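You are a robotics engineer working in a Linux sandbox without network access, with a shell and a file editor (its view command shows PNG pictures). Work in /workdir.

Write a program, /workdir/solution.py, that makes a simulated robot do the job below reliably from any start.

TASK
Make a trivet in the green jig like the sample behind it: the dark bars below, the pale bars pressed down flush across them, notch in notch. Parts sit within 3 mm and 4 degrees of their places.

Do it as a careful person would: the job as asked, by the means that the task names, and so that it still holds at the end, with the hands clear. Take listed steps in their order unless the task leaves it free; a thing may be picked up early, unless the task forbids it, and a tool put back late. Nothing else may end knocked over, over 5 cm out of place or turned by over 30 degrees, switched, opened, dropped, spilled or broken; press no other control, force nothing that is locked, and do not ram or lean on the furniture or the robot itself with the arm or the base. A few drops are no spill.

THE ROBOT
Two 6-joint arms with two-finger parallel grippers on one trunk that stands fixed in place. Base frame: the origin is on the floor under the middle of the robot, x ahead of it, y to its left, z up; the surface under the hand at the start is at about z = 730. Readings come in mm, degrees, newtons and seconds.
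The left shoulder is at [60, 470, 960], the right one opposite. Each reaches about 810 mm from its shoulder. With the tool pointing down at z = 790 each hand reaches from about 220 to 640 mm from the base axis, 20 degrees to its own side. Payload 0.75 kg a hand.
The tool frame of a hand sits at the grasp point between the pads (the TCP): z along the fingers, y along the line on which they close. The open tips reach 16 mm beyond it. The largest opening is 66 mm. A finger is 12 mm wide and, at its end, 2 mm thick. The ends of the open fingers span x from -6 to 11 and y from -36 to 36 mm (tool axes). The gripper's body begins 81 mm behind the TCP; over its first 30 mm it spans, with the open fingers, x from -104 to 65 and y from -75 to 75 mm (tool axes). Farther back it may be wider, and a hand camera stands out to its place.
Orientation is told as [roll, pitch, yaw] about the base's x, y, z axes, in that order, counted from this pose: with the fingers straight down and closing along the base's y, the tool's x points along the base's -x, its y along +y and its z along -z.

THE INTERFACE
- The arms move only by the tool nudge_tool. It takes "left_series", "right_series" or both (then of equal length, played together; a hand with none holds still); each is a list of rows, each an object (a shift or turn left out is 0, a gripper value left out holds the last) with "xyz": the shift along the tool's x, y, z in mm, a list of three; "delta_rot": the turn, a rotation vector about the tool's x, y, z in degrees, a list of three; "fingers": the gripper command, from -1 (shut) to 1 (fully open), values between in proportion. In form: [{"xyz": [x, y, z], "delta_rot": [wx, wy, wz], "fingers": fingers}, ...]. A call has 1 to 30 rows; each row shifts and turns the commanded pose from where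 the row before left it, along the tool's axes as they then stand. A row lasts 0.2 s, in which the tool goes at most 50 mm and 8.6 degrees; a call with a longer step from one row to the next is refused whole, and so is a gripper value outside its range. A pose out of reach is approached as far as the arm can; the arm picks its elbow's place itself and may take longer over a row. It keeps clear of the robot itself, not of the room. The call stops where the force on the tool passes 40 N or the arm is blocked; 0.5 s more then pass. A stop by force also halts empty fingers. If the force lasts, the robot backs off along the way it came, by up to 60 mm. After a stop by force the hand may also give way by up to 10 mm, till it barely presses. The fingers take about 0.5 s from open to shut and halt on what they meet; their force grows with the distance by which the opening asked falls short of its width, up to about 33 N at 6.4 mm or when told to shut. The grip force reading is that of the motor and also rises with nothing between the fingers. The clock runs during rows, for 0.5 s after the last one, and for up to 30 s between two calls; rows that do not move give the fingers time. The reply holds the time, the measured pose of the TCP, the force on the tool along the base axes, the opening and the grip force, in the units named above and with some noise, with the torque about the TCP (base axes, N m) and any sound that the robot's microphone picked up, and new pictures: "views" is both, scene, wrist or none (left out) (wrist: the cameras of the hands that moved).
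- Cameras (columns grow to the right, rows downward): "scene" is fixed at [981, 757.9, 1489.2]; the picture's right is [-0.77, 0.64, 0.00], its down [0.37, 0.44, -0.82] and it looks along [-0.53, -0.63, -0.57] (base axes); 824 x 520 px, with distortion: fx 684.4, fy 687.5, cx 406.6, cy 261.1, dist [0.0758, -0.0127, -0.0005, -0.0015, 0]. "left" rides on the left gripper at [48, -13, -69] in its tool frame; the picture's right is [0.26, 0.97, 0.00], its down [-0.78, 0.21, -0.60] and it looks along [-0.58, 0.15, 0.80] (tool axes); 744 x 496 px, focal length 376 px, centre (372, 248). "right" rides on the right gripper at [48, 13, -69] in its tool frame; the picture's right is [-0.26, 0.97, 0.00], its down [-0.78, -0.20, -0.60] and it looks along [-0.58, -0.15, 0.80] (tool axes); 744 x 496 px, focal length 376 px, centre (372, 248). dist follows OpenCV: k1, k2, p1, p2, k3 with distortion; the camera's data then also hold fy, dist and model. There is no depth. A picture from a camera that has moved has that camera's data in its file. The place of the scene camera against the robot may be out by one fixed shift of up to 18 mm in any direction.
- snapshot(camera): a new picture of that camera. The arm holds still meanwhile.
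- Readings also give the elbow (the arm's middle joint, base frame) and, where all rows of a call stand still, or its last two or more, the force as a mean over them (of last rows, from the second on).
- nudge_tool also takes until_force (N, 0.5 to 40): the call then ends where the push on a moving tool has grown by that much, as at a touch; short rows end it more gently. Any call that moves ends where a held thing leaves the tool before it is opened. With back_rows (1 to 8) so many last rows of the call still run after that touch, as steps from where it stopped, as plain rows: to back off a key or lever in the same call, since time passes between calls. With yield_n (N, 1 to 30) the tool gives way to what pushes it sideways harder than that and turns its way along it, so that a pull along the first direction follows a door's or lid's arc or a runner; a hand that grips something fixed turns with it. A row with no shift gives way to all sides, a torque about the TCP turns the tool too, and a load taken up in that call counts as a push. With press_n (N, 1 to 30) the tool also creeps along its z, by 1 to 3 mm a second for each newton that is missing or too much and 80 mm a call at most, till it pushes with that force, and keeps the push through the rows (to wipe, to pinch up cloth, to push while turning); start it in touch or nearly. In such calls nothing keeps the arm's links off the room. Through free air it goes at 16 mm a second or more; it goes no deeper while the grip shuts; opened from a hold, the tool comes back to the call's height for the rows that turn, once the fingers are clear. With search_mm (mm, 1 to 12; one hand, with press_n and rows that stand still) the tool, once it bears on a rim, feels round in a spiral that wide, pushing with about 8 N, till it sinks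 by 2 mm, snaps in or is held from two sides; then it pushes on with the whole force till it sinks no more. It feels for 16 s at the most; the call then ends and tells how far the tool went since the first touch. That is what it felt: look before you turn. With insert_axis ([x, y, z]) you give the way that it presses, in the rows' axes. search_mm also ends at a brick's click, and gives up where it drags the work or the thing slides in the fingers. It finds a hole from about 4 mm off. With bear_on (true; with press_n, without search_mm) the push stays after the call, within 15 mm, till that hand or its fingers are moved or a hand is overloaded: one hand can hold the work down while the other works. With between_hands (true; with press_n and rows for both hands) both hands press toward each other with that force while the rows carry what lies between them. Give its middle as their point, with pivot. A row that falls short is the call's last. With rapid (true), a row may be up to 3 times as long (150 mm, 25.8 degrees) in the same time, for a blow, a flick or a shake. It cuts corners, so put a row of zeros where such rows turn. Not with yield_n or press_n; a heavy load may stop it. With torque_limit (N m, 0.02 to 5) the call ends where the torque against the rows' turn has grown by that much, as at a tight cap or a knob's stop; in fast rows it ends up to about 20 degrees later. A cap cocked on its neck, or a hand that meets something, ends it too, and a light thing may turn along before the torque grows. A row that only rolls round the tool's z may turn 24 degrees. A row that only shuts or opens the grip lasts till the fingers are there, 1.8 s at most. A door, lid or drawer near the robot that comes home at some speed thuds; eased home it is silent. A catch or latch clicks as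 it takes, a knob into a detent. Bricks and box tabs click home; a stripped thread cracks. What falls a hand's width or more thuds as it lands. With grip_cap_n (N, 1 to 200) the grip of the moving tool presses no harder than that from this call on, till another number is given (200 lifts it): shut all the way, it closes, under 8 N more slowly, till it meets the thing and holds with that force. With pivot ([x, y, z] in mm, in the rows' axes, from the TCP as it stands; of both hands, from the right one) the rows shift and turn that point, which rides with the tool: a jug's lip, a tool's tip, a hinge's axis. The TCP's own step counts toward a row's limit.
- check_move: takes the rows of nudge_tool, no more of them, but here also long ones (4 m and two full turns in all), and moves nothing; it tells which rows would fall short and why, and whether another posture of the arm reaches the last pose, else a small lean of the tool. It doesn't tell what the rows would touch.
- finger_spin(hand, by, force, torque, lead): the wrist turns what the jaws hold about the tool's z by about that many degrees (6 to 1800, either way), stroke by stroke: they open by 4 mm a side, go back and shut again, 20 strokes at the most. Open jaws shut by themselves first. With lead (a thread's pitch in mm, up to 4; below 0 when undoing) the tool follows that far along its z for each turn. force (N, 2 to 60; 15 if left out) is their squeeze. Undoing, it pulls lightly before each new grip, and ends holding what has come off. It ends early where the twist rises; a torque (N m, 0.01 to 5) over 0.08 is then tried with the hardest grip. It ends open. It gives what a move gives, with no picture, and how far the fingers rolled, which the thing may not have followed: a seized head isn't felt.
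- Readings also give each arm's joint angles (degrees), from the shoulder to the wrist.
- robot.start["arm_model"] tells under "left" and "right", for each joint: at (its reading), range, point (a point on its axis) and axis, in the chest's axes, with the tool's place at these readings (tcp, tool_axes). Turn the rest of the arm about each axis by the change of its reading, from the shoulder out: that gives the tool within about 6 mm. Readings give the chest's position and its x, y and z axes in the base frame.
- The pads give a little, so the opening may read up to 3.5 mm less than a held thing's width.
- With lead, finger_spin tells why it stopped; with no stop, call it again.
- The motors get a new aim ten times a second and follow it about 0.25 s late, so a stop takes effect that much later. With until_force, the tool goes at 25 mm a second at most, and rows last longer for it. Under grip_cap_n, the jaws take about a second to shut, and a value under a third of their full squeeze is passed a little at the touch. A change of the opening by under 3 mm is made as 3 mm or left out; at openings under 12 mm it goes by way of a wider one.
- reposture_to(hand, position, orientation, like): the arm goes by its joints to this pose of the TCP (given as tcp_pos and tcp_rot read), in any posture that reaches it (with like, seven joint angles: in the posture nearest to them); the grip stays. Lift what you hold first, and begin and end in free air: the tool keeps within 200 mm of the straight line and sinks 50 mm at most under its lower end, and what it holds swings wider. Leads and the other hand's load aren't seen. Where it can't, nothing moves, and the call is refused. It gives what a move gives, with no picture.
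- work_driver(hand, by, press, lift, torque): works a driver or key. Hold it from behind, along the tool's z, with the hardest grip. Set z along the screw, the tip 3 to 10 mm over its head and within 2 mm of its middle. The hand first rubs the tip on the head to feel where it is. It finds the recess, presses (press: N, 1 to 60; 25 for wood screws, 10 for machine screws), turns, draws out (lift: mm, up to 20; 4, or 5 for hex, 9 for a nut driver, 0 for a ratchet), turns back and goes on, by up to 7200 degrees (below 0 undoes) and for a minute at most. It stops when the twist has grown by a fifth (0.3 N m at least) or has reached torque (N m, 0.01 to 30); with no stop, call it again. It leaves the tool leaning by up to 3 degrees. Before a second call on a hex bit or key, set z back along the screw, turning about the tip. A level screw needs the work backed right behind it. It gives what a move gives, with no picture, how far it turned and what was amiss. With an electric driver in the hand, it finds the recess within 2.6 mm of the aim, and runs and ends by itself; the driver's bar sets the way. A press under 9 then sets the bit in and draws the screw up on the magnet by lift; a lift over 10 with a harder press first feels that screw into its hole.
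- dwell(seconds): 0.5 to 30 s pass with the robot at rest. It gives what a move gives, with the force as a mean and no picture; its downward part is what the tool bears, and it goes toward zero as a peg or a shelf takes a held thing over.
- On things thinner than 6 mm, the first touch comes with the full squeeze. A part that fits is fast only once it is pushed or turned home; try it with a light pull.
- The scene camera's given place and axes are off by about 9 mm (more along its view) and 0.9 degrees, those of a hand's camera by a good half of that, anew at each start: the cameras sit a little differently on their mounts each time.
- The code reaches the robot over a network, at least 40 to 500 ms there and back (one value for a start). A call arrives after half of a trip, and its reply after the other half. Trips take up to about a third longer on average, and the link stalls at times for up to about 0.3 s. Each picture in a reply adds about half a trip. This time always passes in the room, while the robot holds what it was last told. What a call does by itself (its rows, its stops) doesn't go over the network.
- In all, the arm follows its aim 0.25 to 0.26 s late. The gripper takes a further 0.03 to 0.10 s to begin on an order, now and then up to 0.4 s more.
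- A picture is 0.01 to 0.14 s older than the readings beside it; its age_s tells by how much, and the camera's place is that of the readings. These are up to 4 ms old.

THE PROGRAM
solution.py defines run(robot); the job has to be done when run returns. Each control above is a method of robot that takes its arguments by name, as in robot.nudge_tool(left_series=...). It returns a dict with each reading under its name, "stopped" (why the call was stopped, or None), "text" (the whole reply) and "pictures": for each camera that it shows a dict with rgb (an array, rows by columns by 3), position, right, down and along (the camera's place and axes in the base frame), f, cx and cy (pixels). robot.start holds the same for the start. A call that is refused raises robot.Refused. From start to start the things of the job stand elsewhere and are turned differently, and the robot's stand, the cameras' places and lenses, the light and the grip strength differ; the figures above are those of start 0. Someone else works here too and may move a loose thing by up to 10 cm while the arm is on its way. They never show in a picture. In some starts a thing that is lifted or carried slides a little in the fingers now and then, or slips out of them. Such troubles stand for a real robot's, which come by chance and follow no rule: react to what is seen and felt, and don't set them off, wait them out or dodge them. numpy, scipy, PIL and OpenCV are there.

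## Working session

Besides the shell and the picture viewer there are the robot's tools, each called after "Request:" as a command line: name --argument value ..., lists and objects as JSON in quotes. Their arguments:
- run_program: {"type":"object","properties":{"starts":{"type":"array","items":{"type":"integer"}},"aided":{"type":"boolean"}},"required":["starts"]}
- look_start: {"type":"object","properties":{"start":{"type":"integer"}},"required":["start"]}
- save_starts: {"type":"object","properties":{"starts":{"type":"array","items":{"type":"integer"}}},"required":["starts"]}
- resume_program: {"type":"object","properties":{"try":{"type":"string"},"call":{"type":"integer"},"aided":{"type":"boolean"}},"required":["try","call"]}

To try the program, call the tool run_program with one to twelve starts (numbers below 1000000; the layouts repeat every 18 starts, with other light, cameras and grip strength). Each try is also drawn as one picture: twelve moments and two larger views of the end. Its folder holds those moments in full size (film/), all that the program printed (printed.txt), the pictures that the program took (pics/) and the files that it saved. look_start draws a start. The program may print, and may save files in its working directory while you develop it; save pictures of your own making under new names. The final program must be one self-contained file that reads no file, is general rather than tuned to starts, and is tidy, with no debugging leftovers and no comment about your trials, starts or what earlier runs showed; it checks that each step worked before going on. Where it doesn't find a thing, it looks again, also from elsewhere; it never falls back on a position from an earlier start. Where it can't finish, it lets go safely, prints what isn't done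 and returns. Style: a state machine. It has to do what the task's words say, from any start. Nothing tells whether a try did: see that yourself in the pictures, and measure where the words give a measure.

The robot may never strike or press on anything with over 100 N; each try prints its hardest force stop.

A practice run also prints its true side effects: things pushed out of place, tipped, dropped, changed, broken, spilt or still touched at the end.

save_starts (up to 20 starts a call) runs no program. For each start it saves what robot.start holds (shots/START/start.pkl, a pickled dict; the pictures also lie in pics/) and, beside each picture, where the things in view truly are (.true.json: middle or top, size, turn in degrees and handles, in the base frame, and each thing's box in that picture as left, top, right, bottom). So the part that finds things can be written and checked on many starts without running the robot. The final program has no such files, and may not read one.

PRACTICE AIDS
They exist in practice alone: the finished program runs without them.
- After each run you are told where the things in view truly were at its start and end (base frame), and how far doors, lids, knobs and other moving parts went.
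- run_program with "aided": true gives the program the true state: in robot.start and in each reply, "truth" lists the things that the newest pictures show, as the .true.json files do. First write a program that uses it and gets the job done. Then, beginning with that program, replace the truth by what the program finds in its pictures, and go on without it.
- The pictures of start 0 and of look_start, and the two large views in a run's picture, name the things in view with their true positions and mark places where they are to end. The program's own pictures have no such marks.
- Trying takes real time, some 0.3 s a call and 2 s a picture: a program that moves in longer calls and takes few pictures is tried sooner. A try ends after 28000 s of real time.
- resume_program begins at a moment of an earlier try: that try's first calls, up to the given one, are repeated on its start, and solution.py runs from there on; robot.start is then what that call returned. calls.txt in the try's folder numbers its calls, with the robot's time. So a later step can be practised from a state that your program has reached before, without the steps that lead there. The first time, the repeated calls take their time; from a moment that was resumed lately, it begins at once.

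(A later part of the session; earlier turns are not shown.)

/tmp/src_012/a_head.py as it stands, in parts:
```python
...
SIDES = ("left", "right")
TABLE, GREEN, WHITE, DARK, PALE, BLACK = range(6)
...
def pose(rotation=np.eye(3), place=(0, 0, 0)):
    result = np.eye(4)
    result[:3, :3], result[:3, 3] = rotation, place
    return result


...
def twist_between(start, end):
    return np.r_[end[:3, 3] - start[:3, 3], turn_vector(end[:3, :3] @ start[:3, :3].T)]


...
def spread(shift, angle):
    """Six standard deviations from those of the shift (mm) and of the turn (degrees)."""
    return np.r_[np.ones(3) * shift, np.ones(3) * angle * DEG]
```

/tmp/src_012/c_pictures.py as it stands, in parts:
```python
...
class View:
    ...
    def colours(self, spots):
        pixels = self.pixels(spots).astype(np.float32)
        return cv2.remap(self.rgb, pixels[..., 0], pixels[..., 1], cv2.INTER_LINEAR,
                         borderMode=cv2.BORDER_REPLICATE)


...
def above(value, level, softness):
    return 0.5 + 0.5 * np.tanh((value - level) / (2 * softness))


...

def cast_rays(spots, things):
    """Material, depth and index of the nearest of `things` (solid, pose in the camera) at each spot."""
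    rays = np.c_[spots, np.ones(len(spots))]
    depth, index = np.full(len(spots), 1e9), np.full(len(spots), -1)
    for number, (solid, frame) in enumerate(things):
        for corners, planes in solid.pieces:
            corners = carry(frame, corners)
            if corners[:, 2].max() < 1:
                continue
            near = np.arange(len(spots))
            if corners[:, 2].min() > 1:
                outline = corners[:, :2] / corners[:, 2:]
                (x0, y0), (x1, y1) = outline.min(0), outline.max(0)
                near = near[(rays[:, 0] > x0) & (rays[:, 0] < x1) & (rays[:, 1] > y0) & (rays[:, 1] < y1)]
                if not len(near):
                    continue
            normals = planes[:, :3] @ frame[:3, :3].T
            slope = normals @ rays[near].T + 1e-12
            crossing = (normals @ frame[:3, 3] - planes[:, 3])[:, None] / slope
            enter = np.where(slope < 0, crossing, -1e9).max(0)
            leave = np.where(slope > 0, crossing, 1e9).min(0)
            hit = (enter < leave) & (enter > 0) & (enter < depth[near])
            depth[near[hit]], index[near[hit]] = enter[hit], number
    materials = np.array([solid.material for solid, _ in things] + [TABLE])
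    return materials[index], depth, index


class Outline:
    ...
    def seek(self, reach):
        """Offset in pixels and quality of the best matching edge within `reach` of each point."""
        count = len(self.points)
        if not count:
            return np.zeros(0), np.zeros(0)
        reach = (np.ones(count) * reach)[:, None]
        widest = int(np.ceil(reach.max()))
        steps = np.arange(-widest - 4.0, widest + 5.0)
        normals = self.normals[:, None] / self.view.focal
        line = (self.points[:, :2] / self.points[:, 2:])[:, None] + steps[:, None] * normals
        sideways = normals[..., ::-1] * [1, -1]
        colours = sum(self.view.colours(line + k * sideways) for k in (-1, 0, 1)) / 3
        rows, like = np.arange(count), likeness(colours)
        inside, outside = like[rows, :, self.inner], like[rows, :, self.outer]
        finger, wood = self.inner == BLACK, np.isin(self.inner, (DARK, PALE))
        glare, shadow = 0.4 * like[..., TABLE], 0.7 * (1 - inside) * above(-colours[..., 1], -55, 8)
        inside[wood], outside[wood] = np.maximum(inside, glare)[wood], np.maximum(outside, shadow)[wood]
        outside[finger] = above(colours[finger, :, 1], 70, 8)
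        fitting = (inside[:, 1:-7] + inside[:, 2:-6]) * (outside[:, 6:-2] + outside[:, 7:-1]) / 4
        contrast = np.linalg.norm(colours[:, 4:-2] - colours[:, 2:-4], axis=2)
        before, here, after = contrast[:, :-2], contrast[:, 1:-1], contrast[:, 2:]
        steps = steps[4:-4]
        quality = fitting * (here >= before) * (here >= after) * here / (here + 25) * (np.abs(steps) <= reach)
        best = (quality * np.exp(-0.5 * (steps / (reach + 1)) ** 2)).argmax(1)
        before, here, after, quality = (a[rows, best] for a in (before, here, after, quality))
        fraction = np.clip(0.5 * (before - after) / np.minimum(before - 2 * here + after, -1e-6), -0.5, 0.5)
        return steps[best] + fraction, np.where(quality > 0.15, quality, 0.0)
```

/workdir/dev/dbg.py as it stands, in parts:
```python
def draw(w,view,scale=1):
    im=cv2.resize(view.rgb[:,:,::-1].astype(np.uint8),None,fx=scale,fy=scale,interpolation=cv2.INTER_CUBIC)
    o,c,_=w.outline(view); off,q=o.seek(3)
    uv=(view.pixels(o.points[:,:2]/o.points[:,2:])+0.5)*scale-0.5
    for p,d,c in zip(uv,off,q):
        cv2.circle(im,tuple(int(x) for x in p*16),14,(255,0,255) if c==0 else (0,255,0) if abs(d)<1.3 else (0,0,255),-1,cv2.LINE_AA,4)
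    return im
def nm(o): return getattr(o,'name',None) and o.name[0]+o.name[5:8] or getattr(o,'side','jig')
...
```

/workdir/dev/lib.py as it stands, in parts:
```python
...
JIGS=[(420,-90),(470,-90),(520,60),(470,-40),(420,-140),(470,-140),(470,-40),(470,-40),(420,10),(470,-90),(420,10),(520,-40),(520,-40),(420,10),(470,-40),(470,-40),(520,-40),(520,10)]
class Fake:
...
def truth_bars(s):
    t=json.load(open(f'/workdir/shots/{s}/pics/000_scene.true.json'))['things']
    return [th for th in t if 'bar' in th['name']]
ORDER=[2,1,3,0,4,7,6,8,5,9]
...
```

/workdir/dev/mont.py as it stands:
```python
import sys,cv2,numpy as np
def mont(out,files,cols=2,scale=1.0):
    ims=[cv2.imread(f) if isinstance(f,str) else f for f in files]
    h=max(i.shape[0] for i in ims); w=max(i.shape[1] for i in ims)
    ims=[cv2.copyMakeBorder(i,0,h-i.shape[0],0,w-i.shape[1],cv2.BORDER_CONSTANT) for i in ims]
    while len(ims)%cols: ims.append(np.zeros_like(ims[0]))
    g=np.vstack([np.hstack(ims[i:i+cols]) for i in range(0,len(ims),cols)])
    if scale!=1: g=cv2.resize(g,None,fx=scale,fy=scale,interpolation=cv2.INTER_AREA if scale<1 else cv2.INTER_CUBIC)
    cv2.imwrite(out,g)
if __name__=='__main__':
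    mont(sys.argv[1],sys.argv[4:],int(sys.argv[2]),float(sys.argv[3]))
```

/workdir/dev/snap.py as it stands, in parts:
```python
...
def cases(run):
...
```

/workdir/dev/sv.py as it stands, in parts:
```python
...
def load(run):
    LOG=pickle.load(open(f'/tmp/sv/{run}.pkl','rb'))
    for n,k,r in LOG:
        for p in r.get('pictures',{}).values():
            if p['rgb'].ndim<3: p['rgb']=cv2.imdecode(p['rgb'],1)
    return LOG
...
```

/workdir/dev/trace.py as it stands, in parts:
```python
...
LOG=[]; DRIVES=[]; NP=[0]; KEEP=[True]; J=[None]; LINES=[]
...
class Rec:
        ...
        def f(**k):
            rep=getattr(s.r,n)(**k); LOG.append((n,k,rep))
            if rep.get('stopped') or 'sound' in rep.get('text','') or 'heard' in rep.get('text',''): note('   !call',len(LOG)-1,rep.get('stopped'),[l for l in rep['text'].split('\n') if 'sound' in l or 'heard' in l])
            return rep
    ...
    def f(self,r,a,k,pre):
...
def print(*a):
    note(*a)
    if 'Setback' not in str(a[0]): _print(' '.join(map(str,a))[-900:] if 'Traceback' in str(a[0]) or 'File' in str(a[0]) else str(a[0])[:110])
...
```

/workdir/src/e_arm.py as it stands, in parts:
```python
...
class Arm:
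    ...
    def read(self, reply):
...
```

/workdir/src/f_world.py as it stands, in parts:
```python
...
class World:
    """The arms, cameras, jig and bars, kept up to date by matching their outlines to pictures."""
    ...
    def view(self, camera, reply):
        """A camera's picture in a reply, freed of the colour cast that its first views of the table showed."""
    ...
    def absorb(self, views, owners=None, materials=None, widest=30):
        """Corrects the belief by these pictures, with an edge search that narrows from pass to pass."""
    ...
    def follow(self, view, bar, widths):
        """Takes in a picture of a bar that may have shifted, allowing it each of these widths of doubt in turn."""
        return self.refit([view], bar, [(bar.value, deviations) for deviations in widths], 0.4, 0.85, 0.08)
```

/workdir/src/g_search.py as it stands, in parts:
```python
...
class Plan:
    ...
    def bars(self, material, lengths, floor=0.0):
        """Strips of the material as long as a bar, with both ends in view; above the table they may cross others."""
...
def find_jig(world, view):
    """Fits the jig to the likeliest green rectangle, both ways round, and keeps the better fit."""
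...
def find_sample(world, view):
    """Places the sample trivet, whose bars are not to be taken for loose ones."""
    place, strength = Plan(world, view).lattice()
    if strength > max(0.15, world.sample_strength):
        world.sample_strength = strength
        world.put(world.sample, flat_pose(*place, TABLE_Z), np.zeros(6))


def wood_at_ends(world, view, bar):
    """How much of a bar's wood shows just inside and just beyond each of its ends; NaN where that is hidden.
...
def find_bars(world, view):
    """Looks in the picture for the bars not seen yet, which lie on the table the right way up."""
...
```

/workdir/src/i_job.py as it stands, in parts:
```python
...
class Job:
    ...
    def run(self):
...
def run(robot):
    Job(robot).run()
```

View /workdir/pics/m.png

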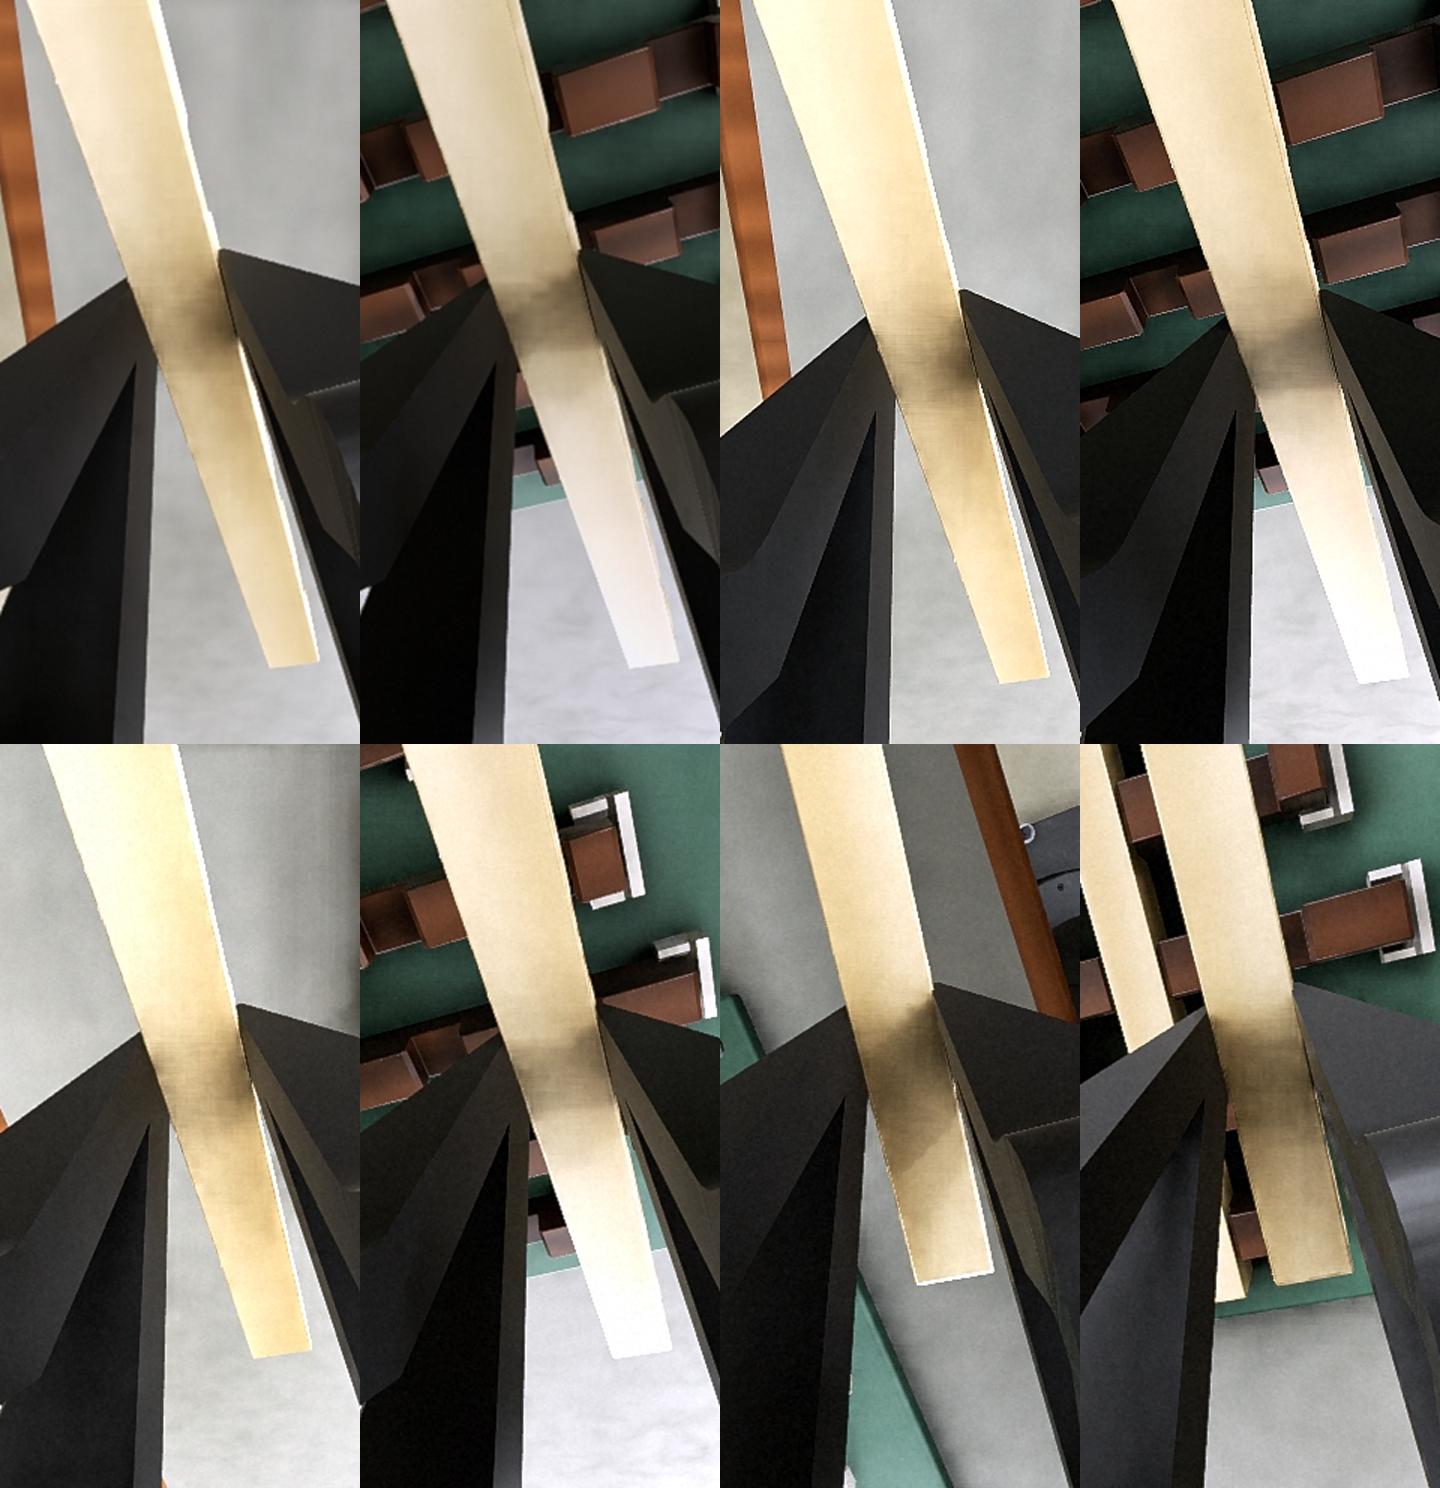

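```bash
cd /workdir; rm -rf /tmp/src_014; cp -r src /tmp/src_014; python3 - <<'EOF'
p='/workdir/src/c_pictures.py'; s=open(p).read()
old='''        inside[wood], outside[wood] = np.maximum(inside, glare)[wood], np.maximum(outside, shadow)[wood]
'''
new='''        inside[wood], outside[wood] = np.maximum(inside, glare)[wood], np.maximum(outside, shadow)[wood]
        washed_out = bleached(colours) * (self.inner == PALE)[:, None]
        inside, outside = np.maximum(inside, 0.9 * washed_out), outside * (1 - 0.5 * washed_out)
'''
assert old in s; s=s.replace(old,new)
old='''def cast_rays(spots, things):'''
new='''def bleached(colours):
    return above(colours[..., :2].min(-1), 247, 2)


def cast_rays(spots, things):'''
s=s.replace(old,new)
open(p,'w').write(s)
EOF
cat > dev/q5.py <<'EOF'
from lib import *
from snap import cases
import multiprocessing as mp
def work(run):
    out=[]
    for s,w,v,b in cases(run):
        if b.material!=PALE: continue
        before=b.value.copy(); r=w.follow(v,b,s['widths'])
        out.append((run,s['i'],'held' if b.arm else 'lane' if b.lane is not None else 'table',s['r'],r,twist_between(before,s['after']),twist_between(before,b.value)))
    return out
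if __name__=='__main__':
    with mp.Pool(2) as p: R=sum(p.map(work,sys.argv[1:]),[])
    for k in ('held','lane','table'):
        X=[x for x in R if x[2]==k]; print(k,len(X),'old %.3f new %.3f'%(np.mean([x[3] for x in X]),np.mean([x[4] for x in X])),'rms old',np.sqrt(np.mean([(x[5]/spread(1,1))**2 for x in X],0)),'new',np.sqrt(np.mean([(x[6]/spread(1,1))**2 for x in X],0)))
    for x in R:
        if abs(x[3]-x[4])>0.08 or np.abs((x[5]-x[6])/spread(1,1)).max()>0.8: print(*x[:3],'%.2f -> %.2f'%x[3:5],x[5]/spread(1,1),x[6]/spread(1,1))
EOF
time dev/py dev/q5.py 014_start114 014_start112 014_start116 014_start118 014_start120 010_start42 014_start113 014_start115
```

```text
held 196 old 0.877 new 0.886 rms old [1.13 0.18 0.65 0.72 0.77 0.21] new [1.15 0.13 0.62 0.51 0.72 0.21]
lane 42 old 0.945 new 0.955 rms old [0.29 0.15 1.98 0.33 0.48 0.18] new [0.29 0.16 2.11 0.33 0.51 0.18]
table 97 old 0.957 new 0.960 rms old [0.43 0.4  0.02 0.01 0.18 0.19] new [0.42 0.4  0.02 0.01 0.19 0.19]
014_start114 210 held 0.97 -> 0.96 [-4.49 -1.18  2.15  3.7  -0.84 -0.03] [-0.27 -0.03 -0.51  0.12 -0.45 -0.  ]
014_start114 213 held 0.94 -> 0.90 [-2.12 -0.05  0.69 -0.41  0.28  0.07] [-1.3  -0.01  0.4  -0.2   0.21  0.04]
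014_start114 259 held 0.97 -> 0.87 [-0.31 -0.89  0.87  4.04 -1.02 -0.08] [-0.24 -0.04 -0.54  0.4  -0.24  0.07]
014_start114 260 held 0.85 -> 0.86 [-4.89  0.37 -2.72  1.46  3.05  0.67] [-1.76  0.41 -2.91  1.48  2.22  0.49]
014_start114 261 held 0.75 -> 0.83 [ 1.6   0.05 -0.32  0.1  -0.29 -0.06] [ 6.43  0.15 -0.84  0.17 -1.46 -0.33]
014_start112 214 table 0.82 -> 0.94 [-0.04  0.04  0.    0.    0.   -0.03] [-0.08  0.04  0.    0.    0.   -0.02]
014_start112 219 held 0.96 -> 0.93 [-0.21 -0.5   0.71  2.45 -0.81  0.1 ] [-0.33 -0.04 -0.46  0.76  0.4   0.35]
014_start112 257 lane 0.62 -> 0.76 [-0.15 -0.06  6.    1.17 -0.05 -0.19] [ 0.1  -0.    7.89  0.59  0.03  0.06]
014_start112 343 lane 0.90 -> 0.97 [-0.1  -0.03  1.62 -0.01  0.48  0.  ] [-0.05 -0.11  0.39 -0.38  0.82 -0.01]
014_start112 361 held 0.89 -> 0.98 [-0.37  0.01 -0.57  1.56  0.1  -0.03] [ 0.03  0.15  0.01  0.18 -0.49 -0.32]
014_start112 362 held 0.52 -> 0.62 [-0.    0.03 -0.35  0.16  0.24 -0.01] [ 0.04  0.04 -0.42  0.2   0.25 -0.01]
014_start112 403 held 0.82 -> 0.92 [ 0.03  0.   -0.03  0.01  0.05  0.01] [ 0.03  0.   -0.03 -0.    0.04  0.02]
014_start112 404 held 0.73 -> 0.82 [ 0.01  0.   -0.02 -0.01  0.02  0.  ] [ 0.01 -0.   -0.01 -0.02  0.01  0.01]
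014_start112 442 held 0.80 -> 0.88 [ 0.02  0.03 -0.17  0.02  0.16 -0.01] [ 0.02  0.03 -0.17 -0.01  0.13 -0.01]
014_start112 443 held 0.72 -> 0.81 [ 0.    0.   -0.02 -0.02  0.   -0.01] [ 0.01 -0.   -0.02 -0.03  0.   -0.  ]
014_start112 444 held 0.82 -> 0.90 [-0.02  0.   -0.04  0.01  0.02 -0.01] [-0.02  0.   -0.02 -0.01  0.03 -0.  ]
014_start118 215 held 0.91 -> 0.86 [ 0.   -0.34  1.41  1.77 -1.38 -0.27] [-0.19  0.01 -0.56  0.96  0.06  0.19]
014_start118 284 held 0.86 -> 0.94 [-0.1   0.05 -0.09  0.32 -0.82 -0.09] [-0.1   0.06 -0.09  0.26 -0.82 -0.07]
014_start120 264 held 0.79 -> 0.74 [-0.2  -0.53  0.59  1.97 -1.11 -0.57] [-0.09 -0.06 -0.46  0.23 -0.46 -0.39]
010_start42 159 held 0.98 -> 0.88 [-0.17 -0.46  0.46  2.37 -1.15 -0.59] [-0.25  0.09 -0.94  0.79 -0.21 -0.38]
010_start42 160 held 0.91 -> 0.93 [-4.37  0.32 -1.12 -1.21  1.96  0.55] [-3.16  0.35 -1.12 -1.32  1.56  0.43]
010_start42 203 held 0.85 -> 0.95 [ 0.05 -0.63  0.89  2.49 -1.87 -0.18] [-0.06  0.01 -0.36 -0.12 -1.09 -0.01]
010_start42 206 held 0.80 -> 0.87 [-0.18  0.02 -0.19  0.13 -0.21 -0.04] [-4.22  0.06 -0.55  0.23 -0.71 -0.13]
010_start42 267 held 0.85 -> 0.75 [-0.13  0.01 -0.09 -0.04  0.1   0.02] [-0.11  0.01 -0.09 -0.05  0.09  0.02]
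014_start113 246 held 0.78 -> 0.85 [-0.18 -0.43  0.15  0.81 -1.17  0.12] [ 0.09 -0.47 -0.16  2.14 -0.66  0.3 ]
real	0m46.106s
user	1m29.770s
sys	0m0.475s
```

```bash
cd /workdir; awk '/^#39 /,/^#81/' runs/010_start52/trace.txt | cut -c1-200 | head -40;  awk '/^#39 /{exit} {print}' runs/010_start52/trace.txt | grep -E "find|exam|^#" | cut -c1-200; r=runs/010_start52; dev/py dev/mont.py pics/m.png 2 1 $r/v032* $r/v033* $r/v034* $r/v035*
```

```text
#39 t=189 left dark 124 mm bar [614.3 227.6 739. ] -> 4 cost 0.7 tilt -14 off -17 roll 0 lean 0
   fit v32 approach n=2 0.55  bar [0.1 0.3 0. ] [ 0.  -0.   0.3] tool [ 0.3 -0.1  0.8] op 50.0
     hover #42 [-4.3  2.2 30.4]
   fit v33 approach n=2 0.58  bar [0.6 0.2 0. ] [ 0.   0.  -0.1] tool [-0.2  0.6  0.8] op 50.0
     creep #43 [-0.2 -2.5 16.1]
     creep #44 [ 0.3 -2.   3.4]
     creep #45 [ 0.1 -1.6 -1.2]
     creep #46 [ 0.1 -0.8 -1. ]
   fit v34 carry n=3 0.64  bar [-0.2  0.4 -0. ] [-1.  -0.5  0.1] tool [0.2 0.  0.4] op 13.2
   fit v35 carry n=47 0.84  bar [32.  -0.3 -8.4] [ 0.4  0.3 -0.2] tool [0. 0. 0.] op 13.2
   fit v36 lay_down n=3 0.86  bar [ 0.  -0.  -0.1] [-0.2 -0.   0. ] tool [ 0.3 -0.6  0.3] op 13.2
     hover #50 z ends [757.5 755.2] [-0.4  1.2  4.8]
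     creep #51 z ends [748.6 746.5] [-6.8  4.7  7. ]
     creep #52 z ends [748.2 745.7] [-9.5  5.1 15.9]
     push #53 z ends [748.3 745.9] [-3.8  2.4 11.6]
   lay_down #53 -> RELEASE
     push #54 z ends [749.2 746.5] [-5.8  4.2  1.1]
   fit v37 inspect n=2 0.74  bar [ 2.8 -3.   0. ] [ 0.   0.  -0.3] tool [-0.1 -0.7  0.1] op 65.9
   inspect ('table', True) -> CHOOSE
#57 t=231 left dark 124 mm bar [458.8 225.  739. ] -> 4 cost 0.8 tilt -14 off -17 roll 0 lean 0
   fit v38 approach n=2 0.70  bar [ 1.7 -0.1  0. ] [0.  0.  0.2] tool [-0.5 -0.1 -0. ] op 50.0
   ends do not fit [100.  nan  96.  nan]
   find v39 left [('d190', [461.0, 226.0, 739.0])]
   examine d124 at [386.4 163.4 751. ] [ 0.  0. 82.]
   fit v40 search n=18 0.90  bar [ -0.6   0.6 -12.1] [ 0.2 -0.4  1. ] tool [0. 0. 0.] op 65.9
   fit v41 search n=12 0.91  bar [ 0.  0. -0.] [-0.1  0.  -0. ] tool [0. 0. 0.] op 65.9
   examined True [385.9 164.  738.9] [ 0. -0. 83.]
   search #61 -> CHOOSE
#61 t=250 left dark 124 mm bar [336. 197. 739.] -> 4 cost 0.8 tilt -14 off -17 roll 0 lean 0
   fit v42 approach n=2 0.96  bar [-0.1  0.8  0. ] [0. 0. 0.] tool [-0.5  0.1  0.4] op 50.0
     hover #63 [ 0.7 -1.1 34.2]
   fit v43 approach n=2 0.87  bar [-0.2 -0.2  0. ] [0. 0. 0.] tool [-0.2  0.7  0.2] op 50.0
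     creep #64 [ 1.4  3.1 15.7]
     creep #65 [-0.5 -0.5 15.6]
     creep #66 [-0.1  0.7  5.7]
     creep #67 [ 0.2  0.4 -0.3]
   fit v44 carry n=3 0.89  bar [-0.1 -0.  -0.3] [-0.1  0.2  0.2] tool [-0.2 -0.   0.1] op 13.2
   fit v45 insert n=3 0.89  bar [ 0.1 -0.  -0.1] [-0.2 -0.   0. ] tool [ 0.4 -0.4 -0.7] op 13.2
     hover #71 along -0.4 across 0.7/0.6 h 31.2/29.9
   fit v46 insert n=3 0.86  bar [ 0.  0. -0.] [-0.1  0.   0. ] tool [-0.1 -0.  -0.1] op 13.2
   find v1 right [('d124', [613.0, 228.0, 739.0]), ('d190', [562.0, 116.0, 739.0]), ('p190', [547.0, -179.0, 739.0])]
   find v2 right [('p218', [557.0, -238.0, 739.0]), ('p190', [549.0, -318.0, 739.0])]
   find v3 right []
   find v4 right [('p124', [370.0, -231.0, 739.0]), ('p124', [420.0, -279.0, 739.0])]
   find v5 left []
   find v6 left []
   find v7 left [('d124', [335.0, 196.0, 739.0])]
   find v8 left []
   find v9 scene []
   find v10 left []
   find v11 left [('d218', [542.0, 165.0, 739.0])]
   find v12 left []
   find v13 left []
   find v14 left []
   find v15 left []
   find v16 left []
   find v17 left []
   find v18 left []
   find v19 left []
   find v20 left []
   find v21 right []
   find v22 right []
   find v23 right []
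   find v24 right []
   find v25 right []
   find v26 right []
   find v27 right []
   find v28 right []
   find v29 right []
   find v30 right []
   find v31 right []
```

View /workdir/pics/m.png

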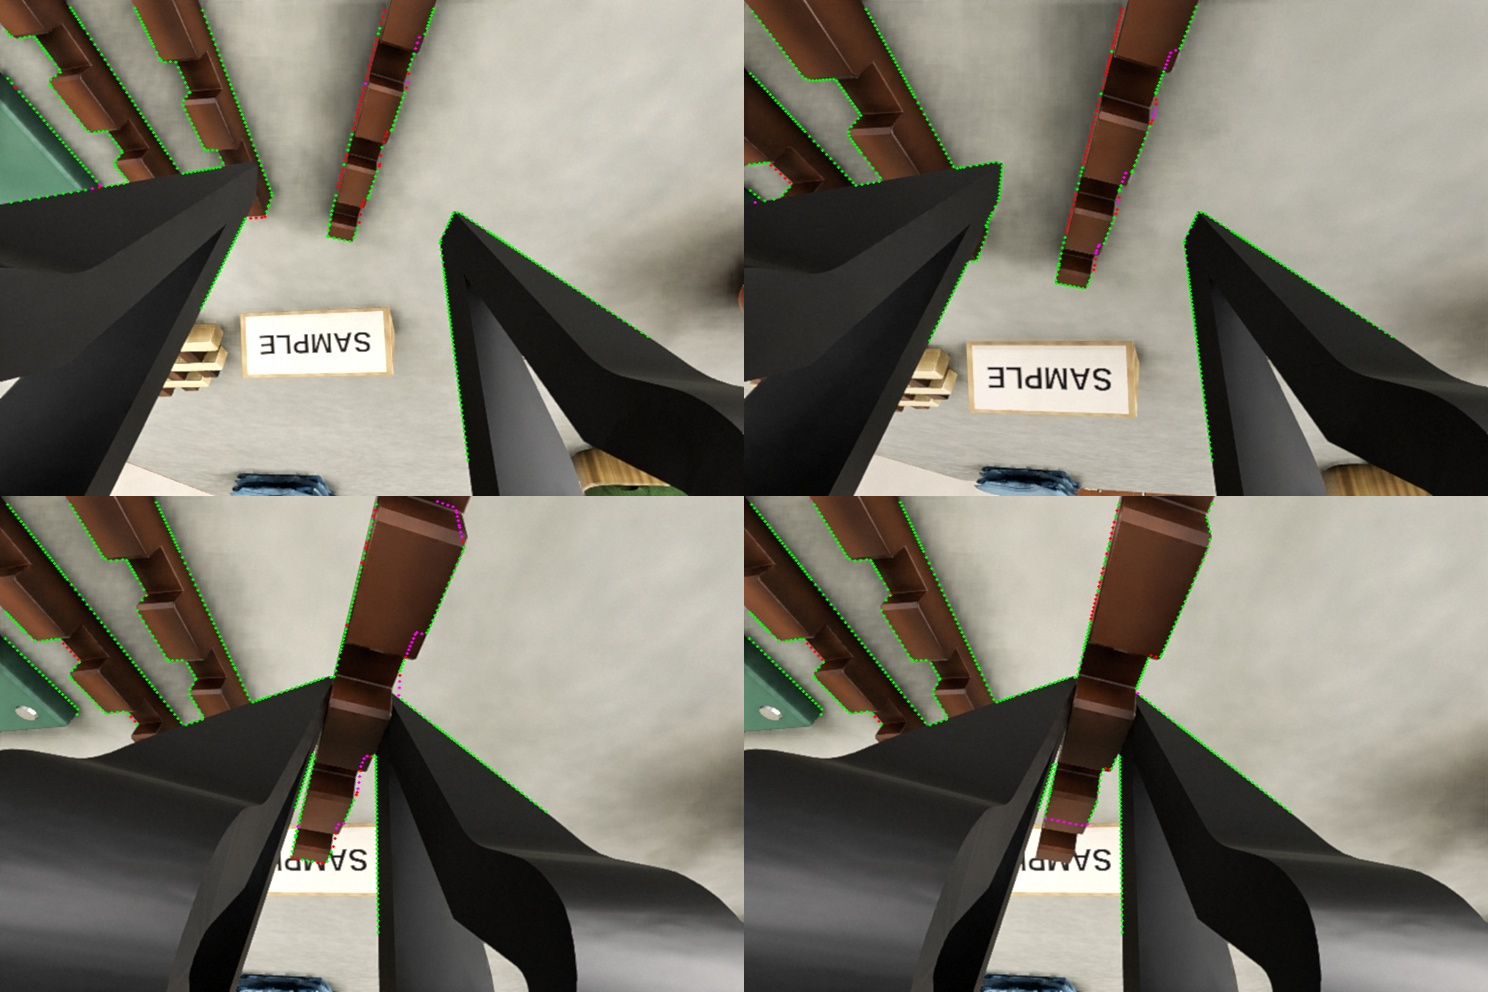

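```bash
cd /workdir; cat dev/sv_prep.py dev/sv.py; ls /tmp/sv* | head -50
```

```text
# caches the survey replies of each run
from lib import *
import os
os.makedirs('/tmp/sv',exist_ok=True)
for d in sorted(glob.glob('/workdir/runs/01[0-9]_*')+glob.glob('/workdir/runs/02[0-9]_*')):
    run=d.split('/')[-1]
    if os.path.exists(f'/tmp/sv/{run}.pkl') or not os.path.exists(d+'/log.pkl'): continue
    LOG,_=pickle.load(open(d+'/log.pkl','rb')); out=[]; n=0
    for i,e in enumerate(LOG):
        out.append(e); n+= i>0 and bool(e[2].get('pictures'))
        if n>=16: break
    pickle.dump(out,open(f'/tmp/sv/{run}.pkl','wb'))
from lib import *
import multiprocessing as mp, os
def load(run):
    LOG=pickle.load(open(f'/tmp/sv/{run}.pkl','rb'))
    for n,k,r in LOG:
        for p in r.get('pictures',{}).values():
            if p['rgb'].ndim<3: p['rgb']=cv2.imdecode(p['rgb'],1)
    return LOG
def old(w,v,arm,n):
    if n==0:
        w.absorb([v],[arm],None,50); w.absorb([v],[w.jig],[GREEN],100)
    w.absorb([v],None,None,40); return True
def jigfirst(w,v,arm,n):
    if n==0: w.absorb([v],[arm],None,50)
    w.absorb([v],[w.jig],[GREEN],100)
    w.absorb([v],None,None,40); return True
def new(w,v,arm,n):
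    if n==0: w.absorb([v],[arm],None,50)
    w.register(v); return True
def one(a):
    run,seed,method,order=a
    LOG=load(run); w=World(Fake(LOG[0][2])); rng=np.random.default_rng(seed*1000+int(run.split('start')[1]))
    if seed:
        for arm in w.arms.values(): arm.offsets.value=rng.normal(size=6)*np.array([1,1,1,3,3,3])*DEG*0.7
    pics=[r for n,k,r in LOG[1:] if r.get('pictures')]
    v=w.view('scene',pics[0]) if 'scene' in pics[0]['pictures'] else None
    if v is None or not find_jig(w,v): return run,seed,'nojig'
    find_sample(w,v); out=[]
    for side in SIDES[::-1]:
        arm=w.arms[side]; mine=[r for r in pics[1:9] if side in r['pictures']][:4]
        for n,i in enumerate(order):
            if i>=len(mine): continue
            w.read(mine[i]); v=w.view(side,mine[i])
            if globals()[method](w,v,arm,n):
                ag=w.agreement([v],w.jig,*w.bars)
                find_sample(w,v); find_bars(w,v); w.absorb([v])
            else: ag=-1
            out.append(ag)
            if os.environ.get('DRAW'): cv2.imwrite(f'/workdir/pics/sv_{side}{n}.jpg',draw(w,v))
    err=w.jig.pose[:2,3]-JIGS[int(run.split('start')[1])%18]
    return run,seed,np.array(out),err,sum(b.known for b in w.bars)
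if __name__=='__main__':
    method,order,seeds=sys.argv[1],[int(c) for c in sys.argv[2]],eval(sys.argv[3])
    runs=sys.argv[4:] or sorted(f[:-4] for f in os.listdir('/tmp/sv'))
    with mp.Pool(2) as p: R=p.map(one,[(r,s,method,order) for s in seeds for r in runs],1)
    for r in R:
        if len(r)==3 or r[2].min()<0.7 or len(runs)<4: print(*r)
    G=[r for r in R if len(r)>3]
    print(method,order,'n',len(G),'bad',sum(r[2].min()<0.6 for r in G),'rms jig err %.1f'%np.sqrt(np.mean([r[3]@r[3] for r in G])),'found %.2f'%np.mean([r[4] for r in G]),'mean ag %.3f'%np.mean([r[2].mean() for r in G]))
010_start38.pkl
010_start39.pkl
010_start40.pkl
010_start42.pkl
010_start43.pkl
010_start46.pkl
010_start47.pkl
010_start48.pkl
010_start49.pkl
010_start50.pkl
010_start51.pkl
010_start52.pkl
012_start50.pkl
012_start61.pkl
012_start62.pkl
012_start63.pkl
012_start65.pkl
012_start8.pkl
013_start100.pkl
013_start101.pkl
013_start102.pkl
013_start103.pkl
013_start104.pkl
013_start105.pkl
013_start106.pkl
013_start107.pkl
013_start108.pkl
013_start109.pkl
013_start110.pkl
013_start111.pkl
```

```bash
cd /workdir; ls runs/014_start112/pics | head; ls runs/014_start112/film | head -20; cat runs/014_start112/printed.txt | head; ls shots; dev/py dev/sv_prep.py; ls /tmp/sv | wc -l
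```

```text
000_left.json
000_left.png
000_right.json
000_right.png
000_scene.json
000_scene.png
004_scene.json
004_scene.png
005_right.json
005_right.png
00_0s.png
01_44s.png
02_80s.png
03_118s.png
04_177s.png
05_250s.png
06_350s.png
07_486s.png
08_649s.png
09_760s.png
10_894s.png
11_1026s.png
setbacks 2 calls 470 clock 1026.1 real 1393 cpu 150
0
1
10
1001
1002
1003
1004
1005
1006
1007
1008
1009
1010
1011
1012
1013
1014
1015
1016
1017
1018
1019
1020
11
12
13
14
15
16
17
2
3
4
5
6
7
8
9
42
```

Request:
save_starts --starts '[38,39,40,42,43,46,47,48,49,50,51,52,61,62,63,65,100,101,102]'

```text
shots/38: start.pkl, pics/000_scene.true.json, pics/000_right.true.json, pics/000_left.true.json
shots/39: start.pkl, pics/000_scene.true.json, pics/000_right.true.json, pics/000_left.true.json
shots/40: start.pkl, pics/000_scene.true.json, pics/000_right.true.json, pics/000_left.true.json
shots/42: start.pkl, pics/000_scene.true.json, pics/000_right.true.json, pics/000_left.true.json
shots/43: start.pkl, pics/000_scene.true.json, pics/000_right.true.json, pics/000_left.true.json
shots/46: start.pkl, pics/000_scene.true.json, pics/000_right.true.json, pics/000_left.true.json
shots/47: start.pkl, pics/000_scene.true.json, pics/000_right.true.json, pics/000_left.true.json
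shots/48: start.pkl, pics/000_scene.true.json, pics/000_right.true.json, pics/000_left.true.json
shots/49: start.pkl, pics/000_scene.true.json, pics/000_right.true.json, pics/000_left.true.json
shots/50: start.pkl, pics/000_scene.true.json, pics/000_right.true.json, pics/000_left.true.json
shots/51: start.pkl, pics/000_scene.true.json, pics/000_right.true.json, pics/000_left.true.json
shots/52: start.pkl, pics/000_scene.true.json, pics/000_right.true.json, pics/000_left.true.json
shots/61: start.pkl, pics/000_scene.true.json, pics/000_right.true.json, pics/000_left.true.json
shots/62: start.pkl, pics/000_scene.true.json, pics/000_right.true.json, pics/000_left.true.json
shots/63: start.pkl, pics/000_scene.true.json, pics/000_right.true.json, pics/000_left.true.json
shots/65: start.pkl, pics/000_scene.true.json, pics/000_right.true.json, pics/000_left.true.json
shots/100: start.pkl, pics/000_scene.true.json, pics/000_right.true.json, pics/000_left.true.json
shots/101: start.pkl, pics/000_scene.true.json, pics/000_right.true.json, pics/000_left.true.json
shots/102: start.pkl, pics/000_scene.true.json, pics/000_right.true.json, pics/000_left.true.json
```

Request:
save_starts --starts '[103,104,105,106,107,108,109,110,111,112,113,114,115,116,117,118,119,120,121,122]'

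```text
shots/103: start.pkl, pics/000_scene.true.json, pics/000_right.true.json, pics/000_left.true.json
shots/104: start.pkl, pics/000_scene.true.json, pics/000_right.true.json, pics/000_left.true.json
shots/105: start.pkl, pics/000_scene.true.json, pics/000_right.true.json, pics/000_left.true.json
shots/106: start.pkl, pics/000_scene.true.json, pics/000_right.true.json, pics/000_left.true.json
shots/107: start.pkl, pics/000_scene.true.json, pics/000_right.true.json, pics/000_left.true.json
shots/108: start.pkl, pics/000_scene.true.json, pics/000_right.true.json, pics/000_left.true.json
shots/109: start.pkl, pics/000_scene.true.json, pics/000_right.true.json, pics/000_left.true.json
shots/110: start.pkl, pics/000_scene.true.json, pics/000_right.true.json, pics/000_left.true.json
shots/111: start.pkl, pics/000_scene.true.json, pics/000_right.true.json, pics/000_left.true.json
shots/112: start.pkl, pics/000_scene.true.json, pics/000_right.true.json, pics/000_left.true.json
shots/113: start.pkl, pics/000_scene.true.json, pics/000_right.true.json, pics/000_left.true.json
shots/114: start.pkl, pics/000_scene.true.json, pics/000_right.true.json, pics/000_left.true.json
shots/115: start.pkl, pics/000_scene.true.json, pics/000_right.true.json, pics/000_left.true.json
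shots/116: start.pkl, pics/000_scene.true.json, pics/000_right.true.json, pics/000_left.true.json
shots/117: start.pkl, pics/000_scene.true.json, pics/000_right.true.json, pics/000_left.true.json
shots/118: start.pkl, pics/000_scene.true.json, pics/000_right.true.json, pics/000_left.true.json
shots/119: start.pkl, pics/000_scene.true.json, pics/000_right.true.json, pics/000_left.true.json
shots/120: start.pkl, pics/000_scene.true.json, pics/000_right.true.json, pics/000_left.true.json
shots/121: start.pkl, pics/000_scene.true.json, pics/000_right.true.json, pics/000_left.true.json
shots/122: start.pkl, pics/000_scene.true.json, pics/000_right.true.json, pics/000_left.true.json
```

```bash
cd /workdir; cat > dev/sv4.py <<'EOF'
from sv import *
def one(run):
    st=int(run.split('start')[1]); LOG=load(run); w=World(Fake(LOG[0][2]))
    truth=list(zip(ORDER,truth_bars(st)))
    pics=[r for n,k,r in LOG[1:] if r.get('pictures')]
    v=w.view('scene',pics[0]) if 'scene' in pics[0]['pictures'] else None
    if v is None or not find_jig(w,v): return run,0,['nojig'],[]
    find_sample(w,v); ev=[]
    def wrong(b):
        off=w.jig.pose[:2,3]-JIGS[st%18]
        return min([np.linalg.norm(b.pose[:2,3]-off-th['centre'][:2]) for i,th in truth if w.bars[i].name==b.name]+[999])>12
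    for side in SIDES[::-1]:
        arm=w.arms[side]; mine=[r for r in pics[1:9] if side in r['pictures']][:4]
        for n,r in enumerate(mine):
            w.read(r); v=w.view(side,r); new(w,v,arm,n); find_sample(w,v)
            for b in w.bars:
                if b.known:
                    e=wood_at_ends(w,v,b)
                    if (e[1]>0.5).any() or wrong(b): ev.append((side,n,nm(b),'WRONG' if wrong(b) else 'ok',(e.ravel()*100).round().tolist()))
            find_bars(w,v); w.absorb([v])
            if os.environ.get('DRAW'): cv2.imwrite(f'/workdir/pics/sv_{side}{n}.jpg',draw(w,v))
    return run,sum(b.known for b in w.bars),[nm(b) for b in w.bars if b.known and wrong(b)],ev,len(truth),[nm(b) for b in w.bars if not b.known]
if __name__=='__main__':
    runs=sys.argv[1:] or sorted(f[:-4] for f in os.listdir('/tmp/sv'))
    with mp.Pool(2) as p: R=p.map(one,runs,1)
    for r in R:
        if r[1]<10 or r[2] or r[3]: print(r[0],r[1],'wrong',r[2],'truth',r[4:]); [print('      ',*e) for e in r[3]]
    print('found %.2f'%np.mean([r[1] for r in R]))
EOF
time dev/py dev/sv4.py
```

```text
010_start42 8 wrong [] truth (10, ['p218', 'p124'])
010_start46 9 wrong [] truth (10, ['p124'])
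010_start48 9 wrong [] truth (10, ['d124'])
010_start49 9 wrong [] truth (10, ['p124'])
010_start51 9 wrong [] truth (10, ['p190'])
010_start52 9 wrong [] truth (10, ['d218'])
012_start62 9 wrong [] truth (10, ['p124'])
012_start63 9 wrong [] truth (10, ['d218'])
012_start8 9 wrong [] truth (10, ['p124'])
013_start100 9 wrong [] truth (10, ['p124'])
013_start101 9 wrong ['d124'] truth (10, ['d190'])
       right 1 d124 WRONG [nan, nan, nan, nan]
       right 2 d124 WRONG [nan, nan, nan, nan]
       right 3 d124 WRONG [nan, nan, nan, nan]
       left 0 d124 WRONG [92.0, 99.0, 98.0, 0.0]
       left 1 d124 WRONG [99.0, 96.0, 98.0, 0.0]
       left 2 d124 WRONG [nan, nan, nan, nan]
       left 3 d124 WRONG [nan, nan, nan, nan]
013_start102 9 wrong [] truth (10, ['p124'])
013_start104 8 wrong [] truth (10, ['d124', 'p124'])
013_start105 8 wrong [] truth (10, ['d190', 'p190'])
013_start106 8 wrong [] truth (10, ['d218', 'd124'])
013_start107 7 wrong [] truth (10, ['p124', 'p190', 'p124'])
013_start111 8 wrong [] truth (10, ['d190', 'p124'])
014_start107 8 wrong [] truth (10, ['p190', 'p124'])
014_start112 9 wrong ['p124'] truth (10, ['p190'])
       right 2 p124 WRONG [94.0, nan, 77.0, nan]
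       right 3 p124 WRONG [nan, nan, 23.0, nan]
       left 0 p124 WRONG [nan, 96.0, nan, 5.0]
       left 1 p124 WRONG [nan, nan, nan, nan]
       left 2 p124 WRONG [95.0, 98.0, 79.0, 1.0]
       left 3 p124 WRONG [nan, nan, nan, nan]
014_start113 8 wrong [] truth (10, ['d218', 'd190'])
       left 2 p124 ok [97.0, 80.0, 4.0, 88.0]
014_start114 9 wrong [] truth (10, ['p218'])
014_start116 8 wrong [] truth (10, ['p218', 'p124'])
014_start118 8 wrong [] truth (10, ['d124', 'p190'])
014_start122 9 wrong [] truth (10, ['p124'])
found 9.17
real	4m58.870s
user	9m40.739s
sys	0m6.546s
```

```bash
cd /workdir; DRAW=1 dev/py dev/sv4.py 013_start101 >/dev/null; cp pics/sv_right0.jpg /tmp/a.jpg; cp pics/sv_left0.jpg /tmp/b.jpg;  DRAW=1 dev/py dev/sv4.py 014_start113 > /dev/null; dev/py dev/mont.py pics/m.png 2 1 /tmp/a.jpg /tmp/b.jpg pics/sv_left2.jpg pics/sv_left1.jpg
```

```text
(no output)
```

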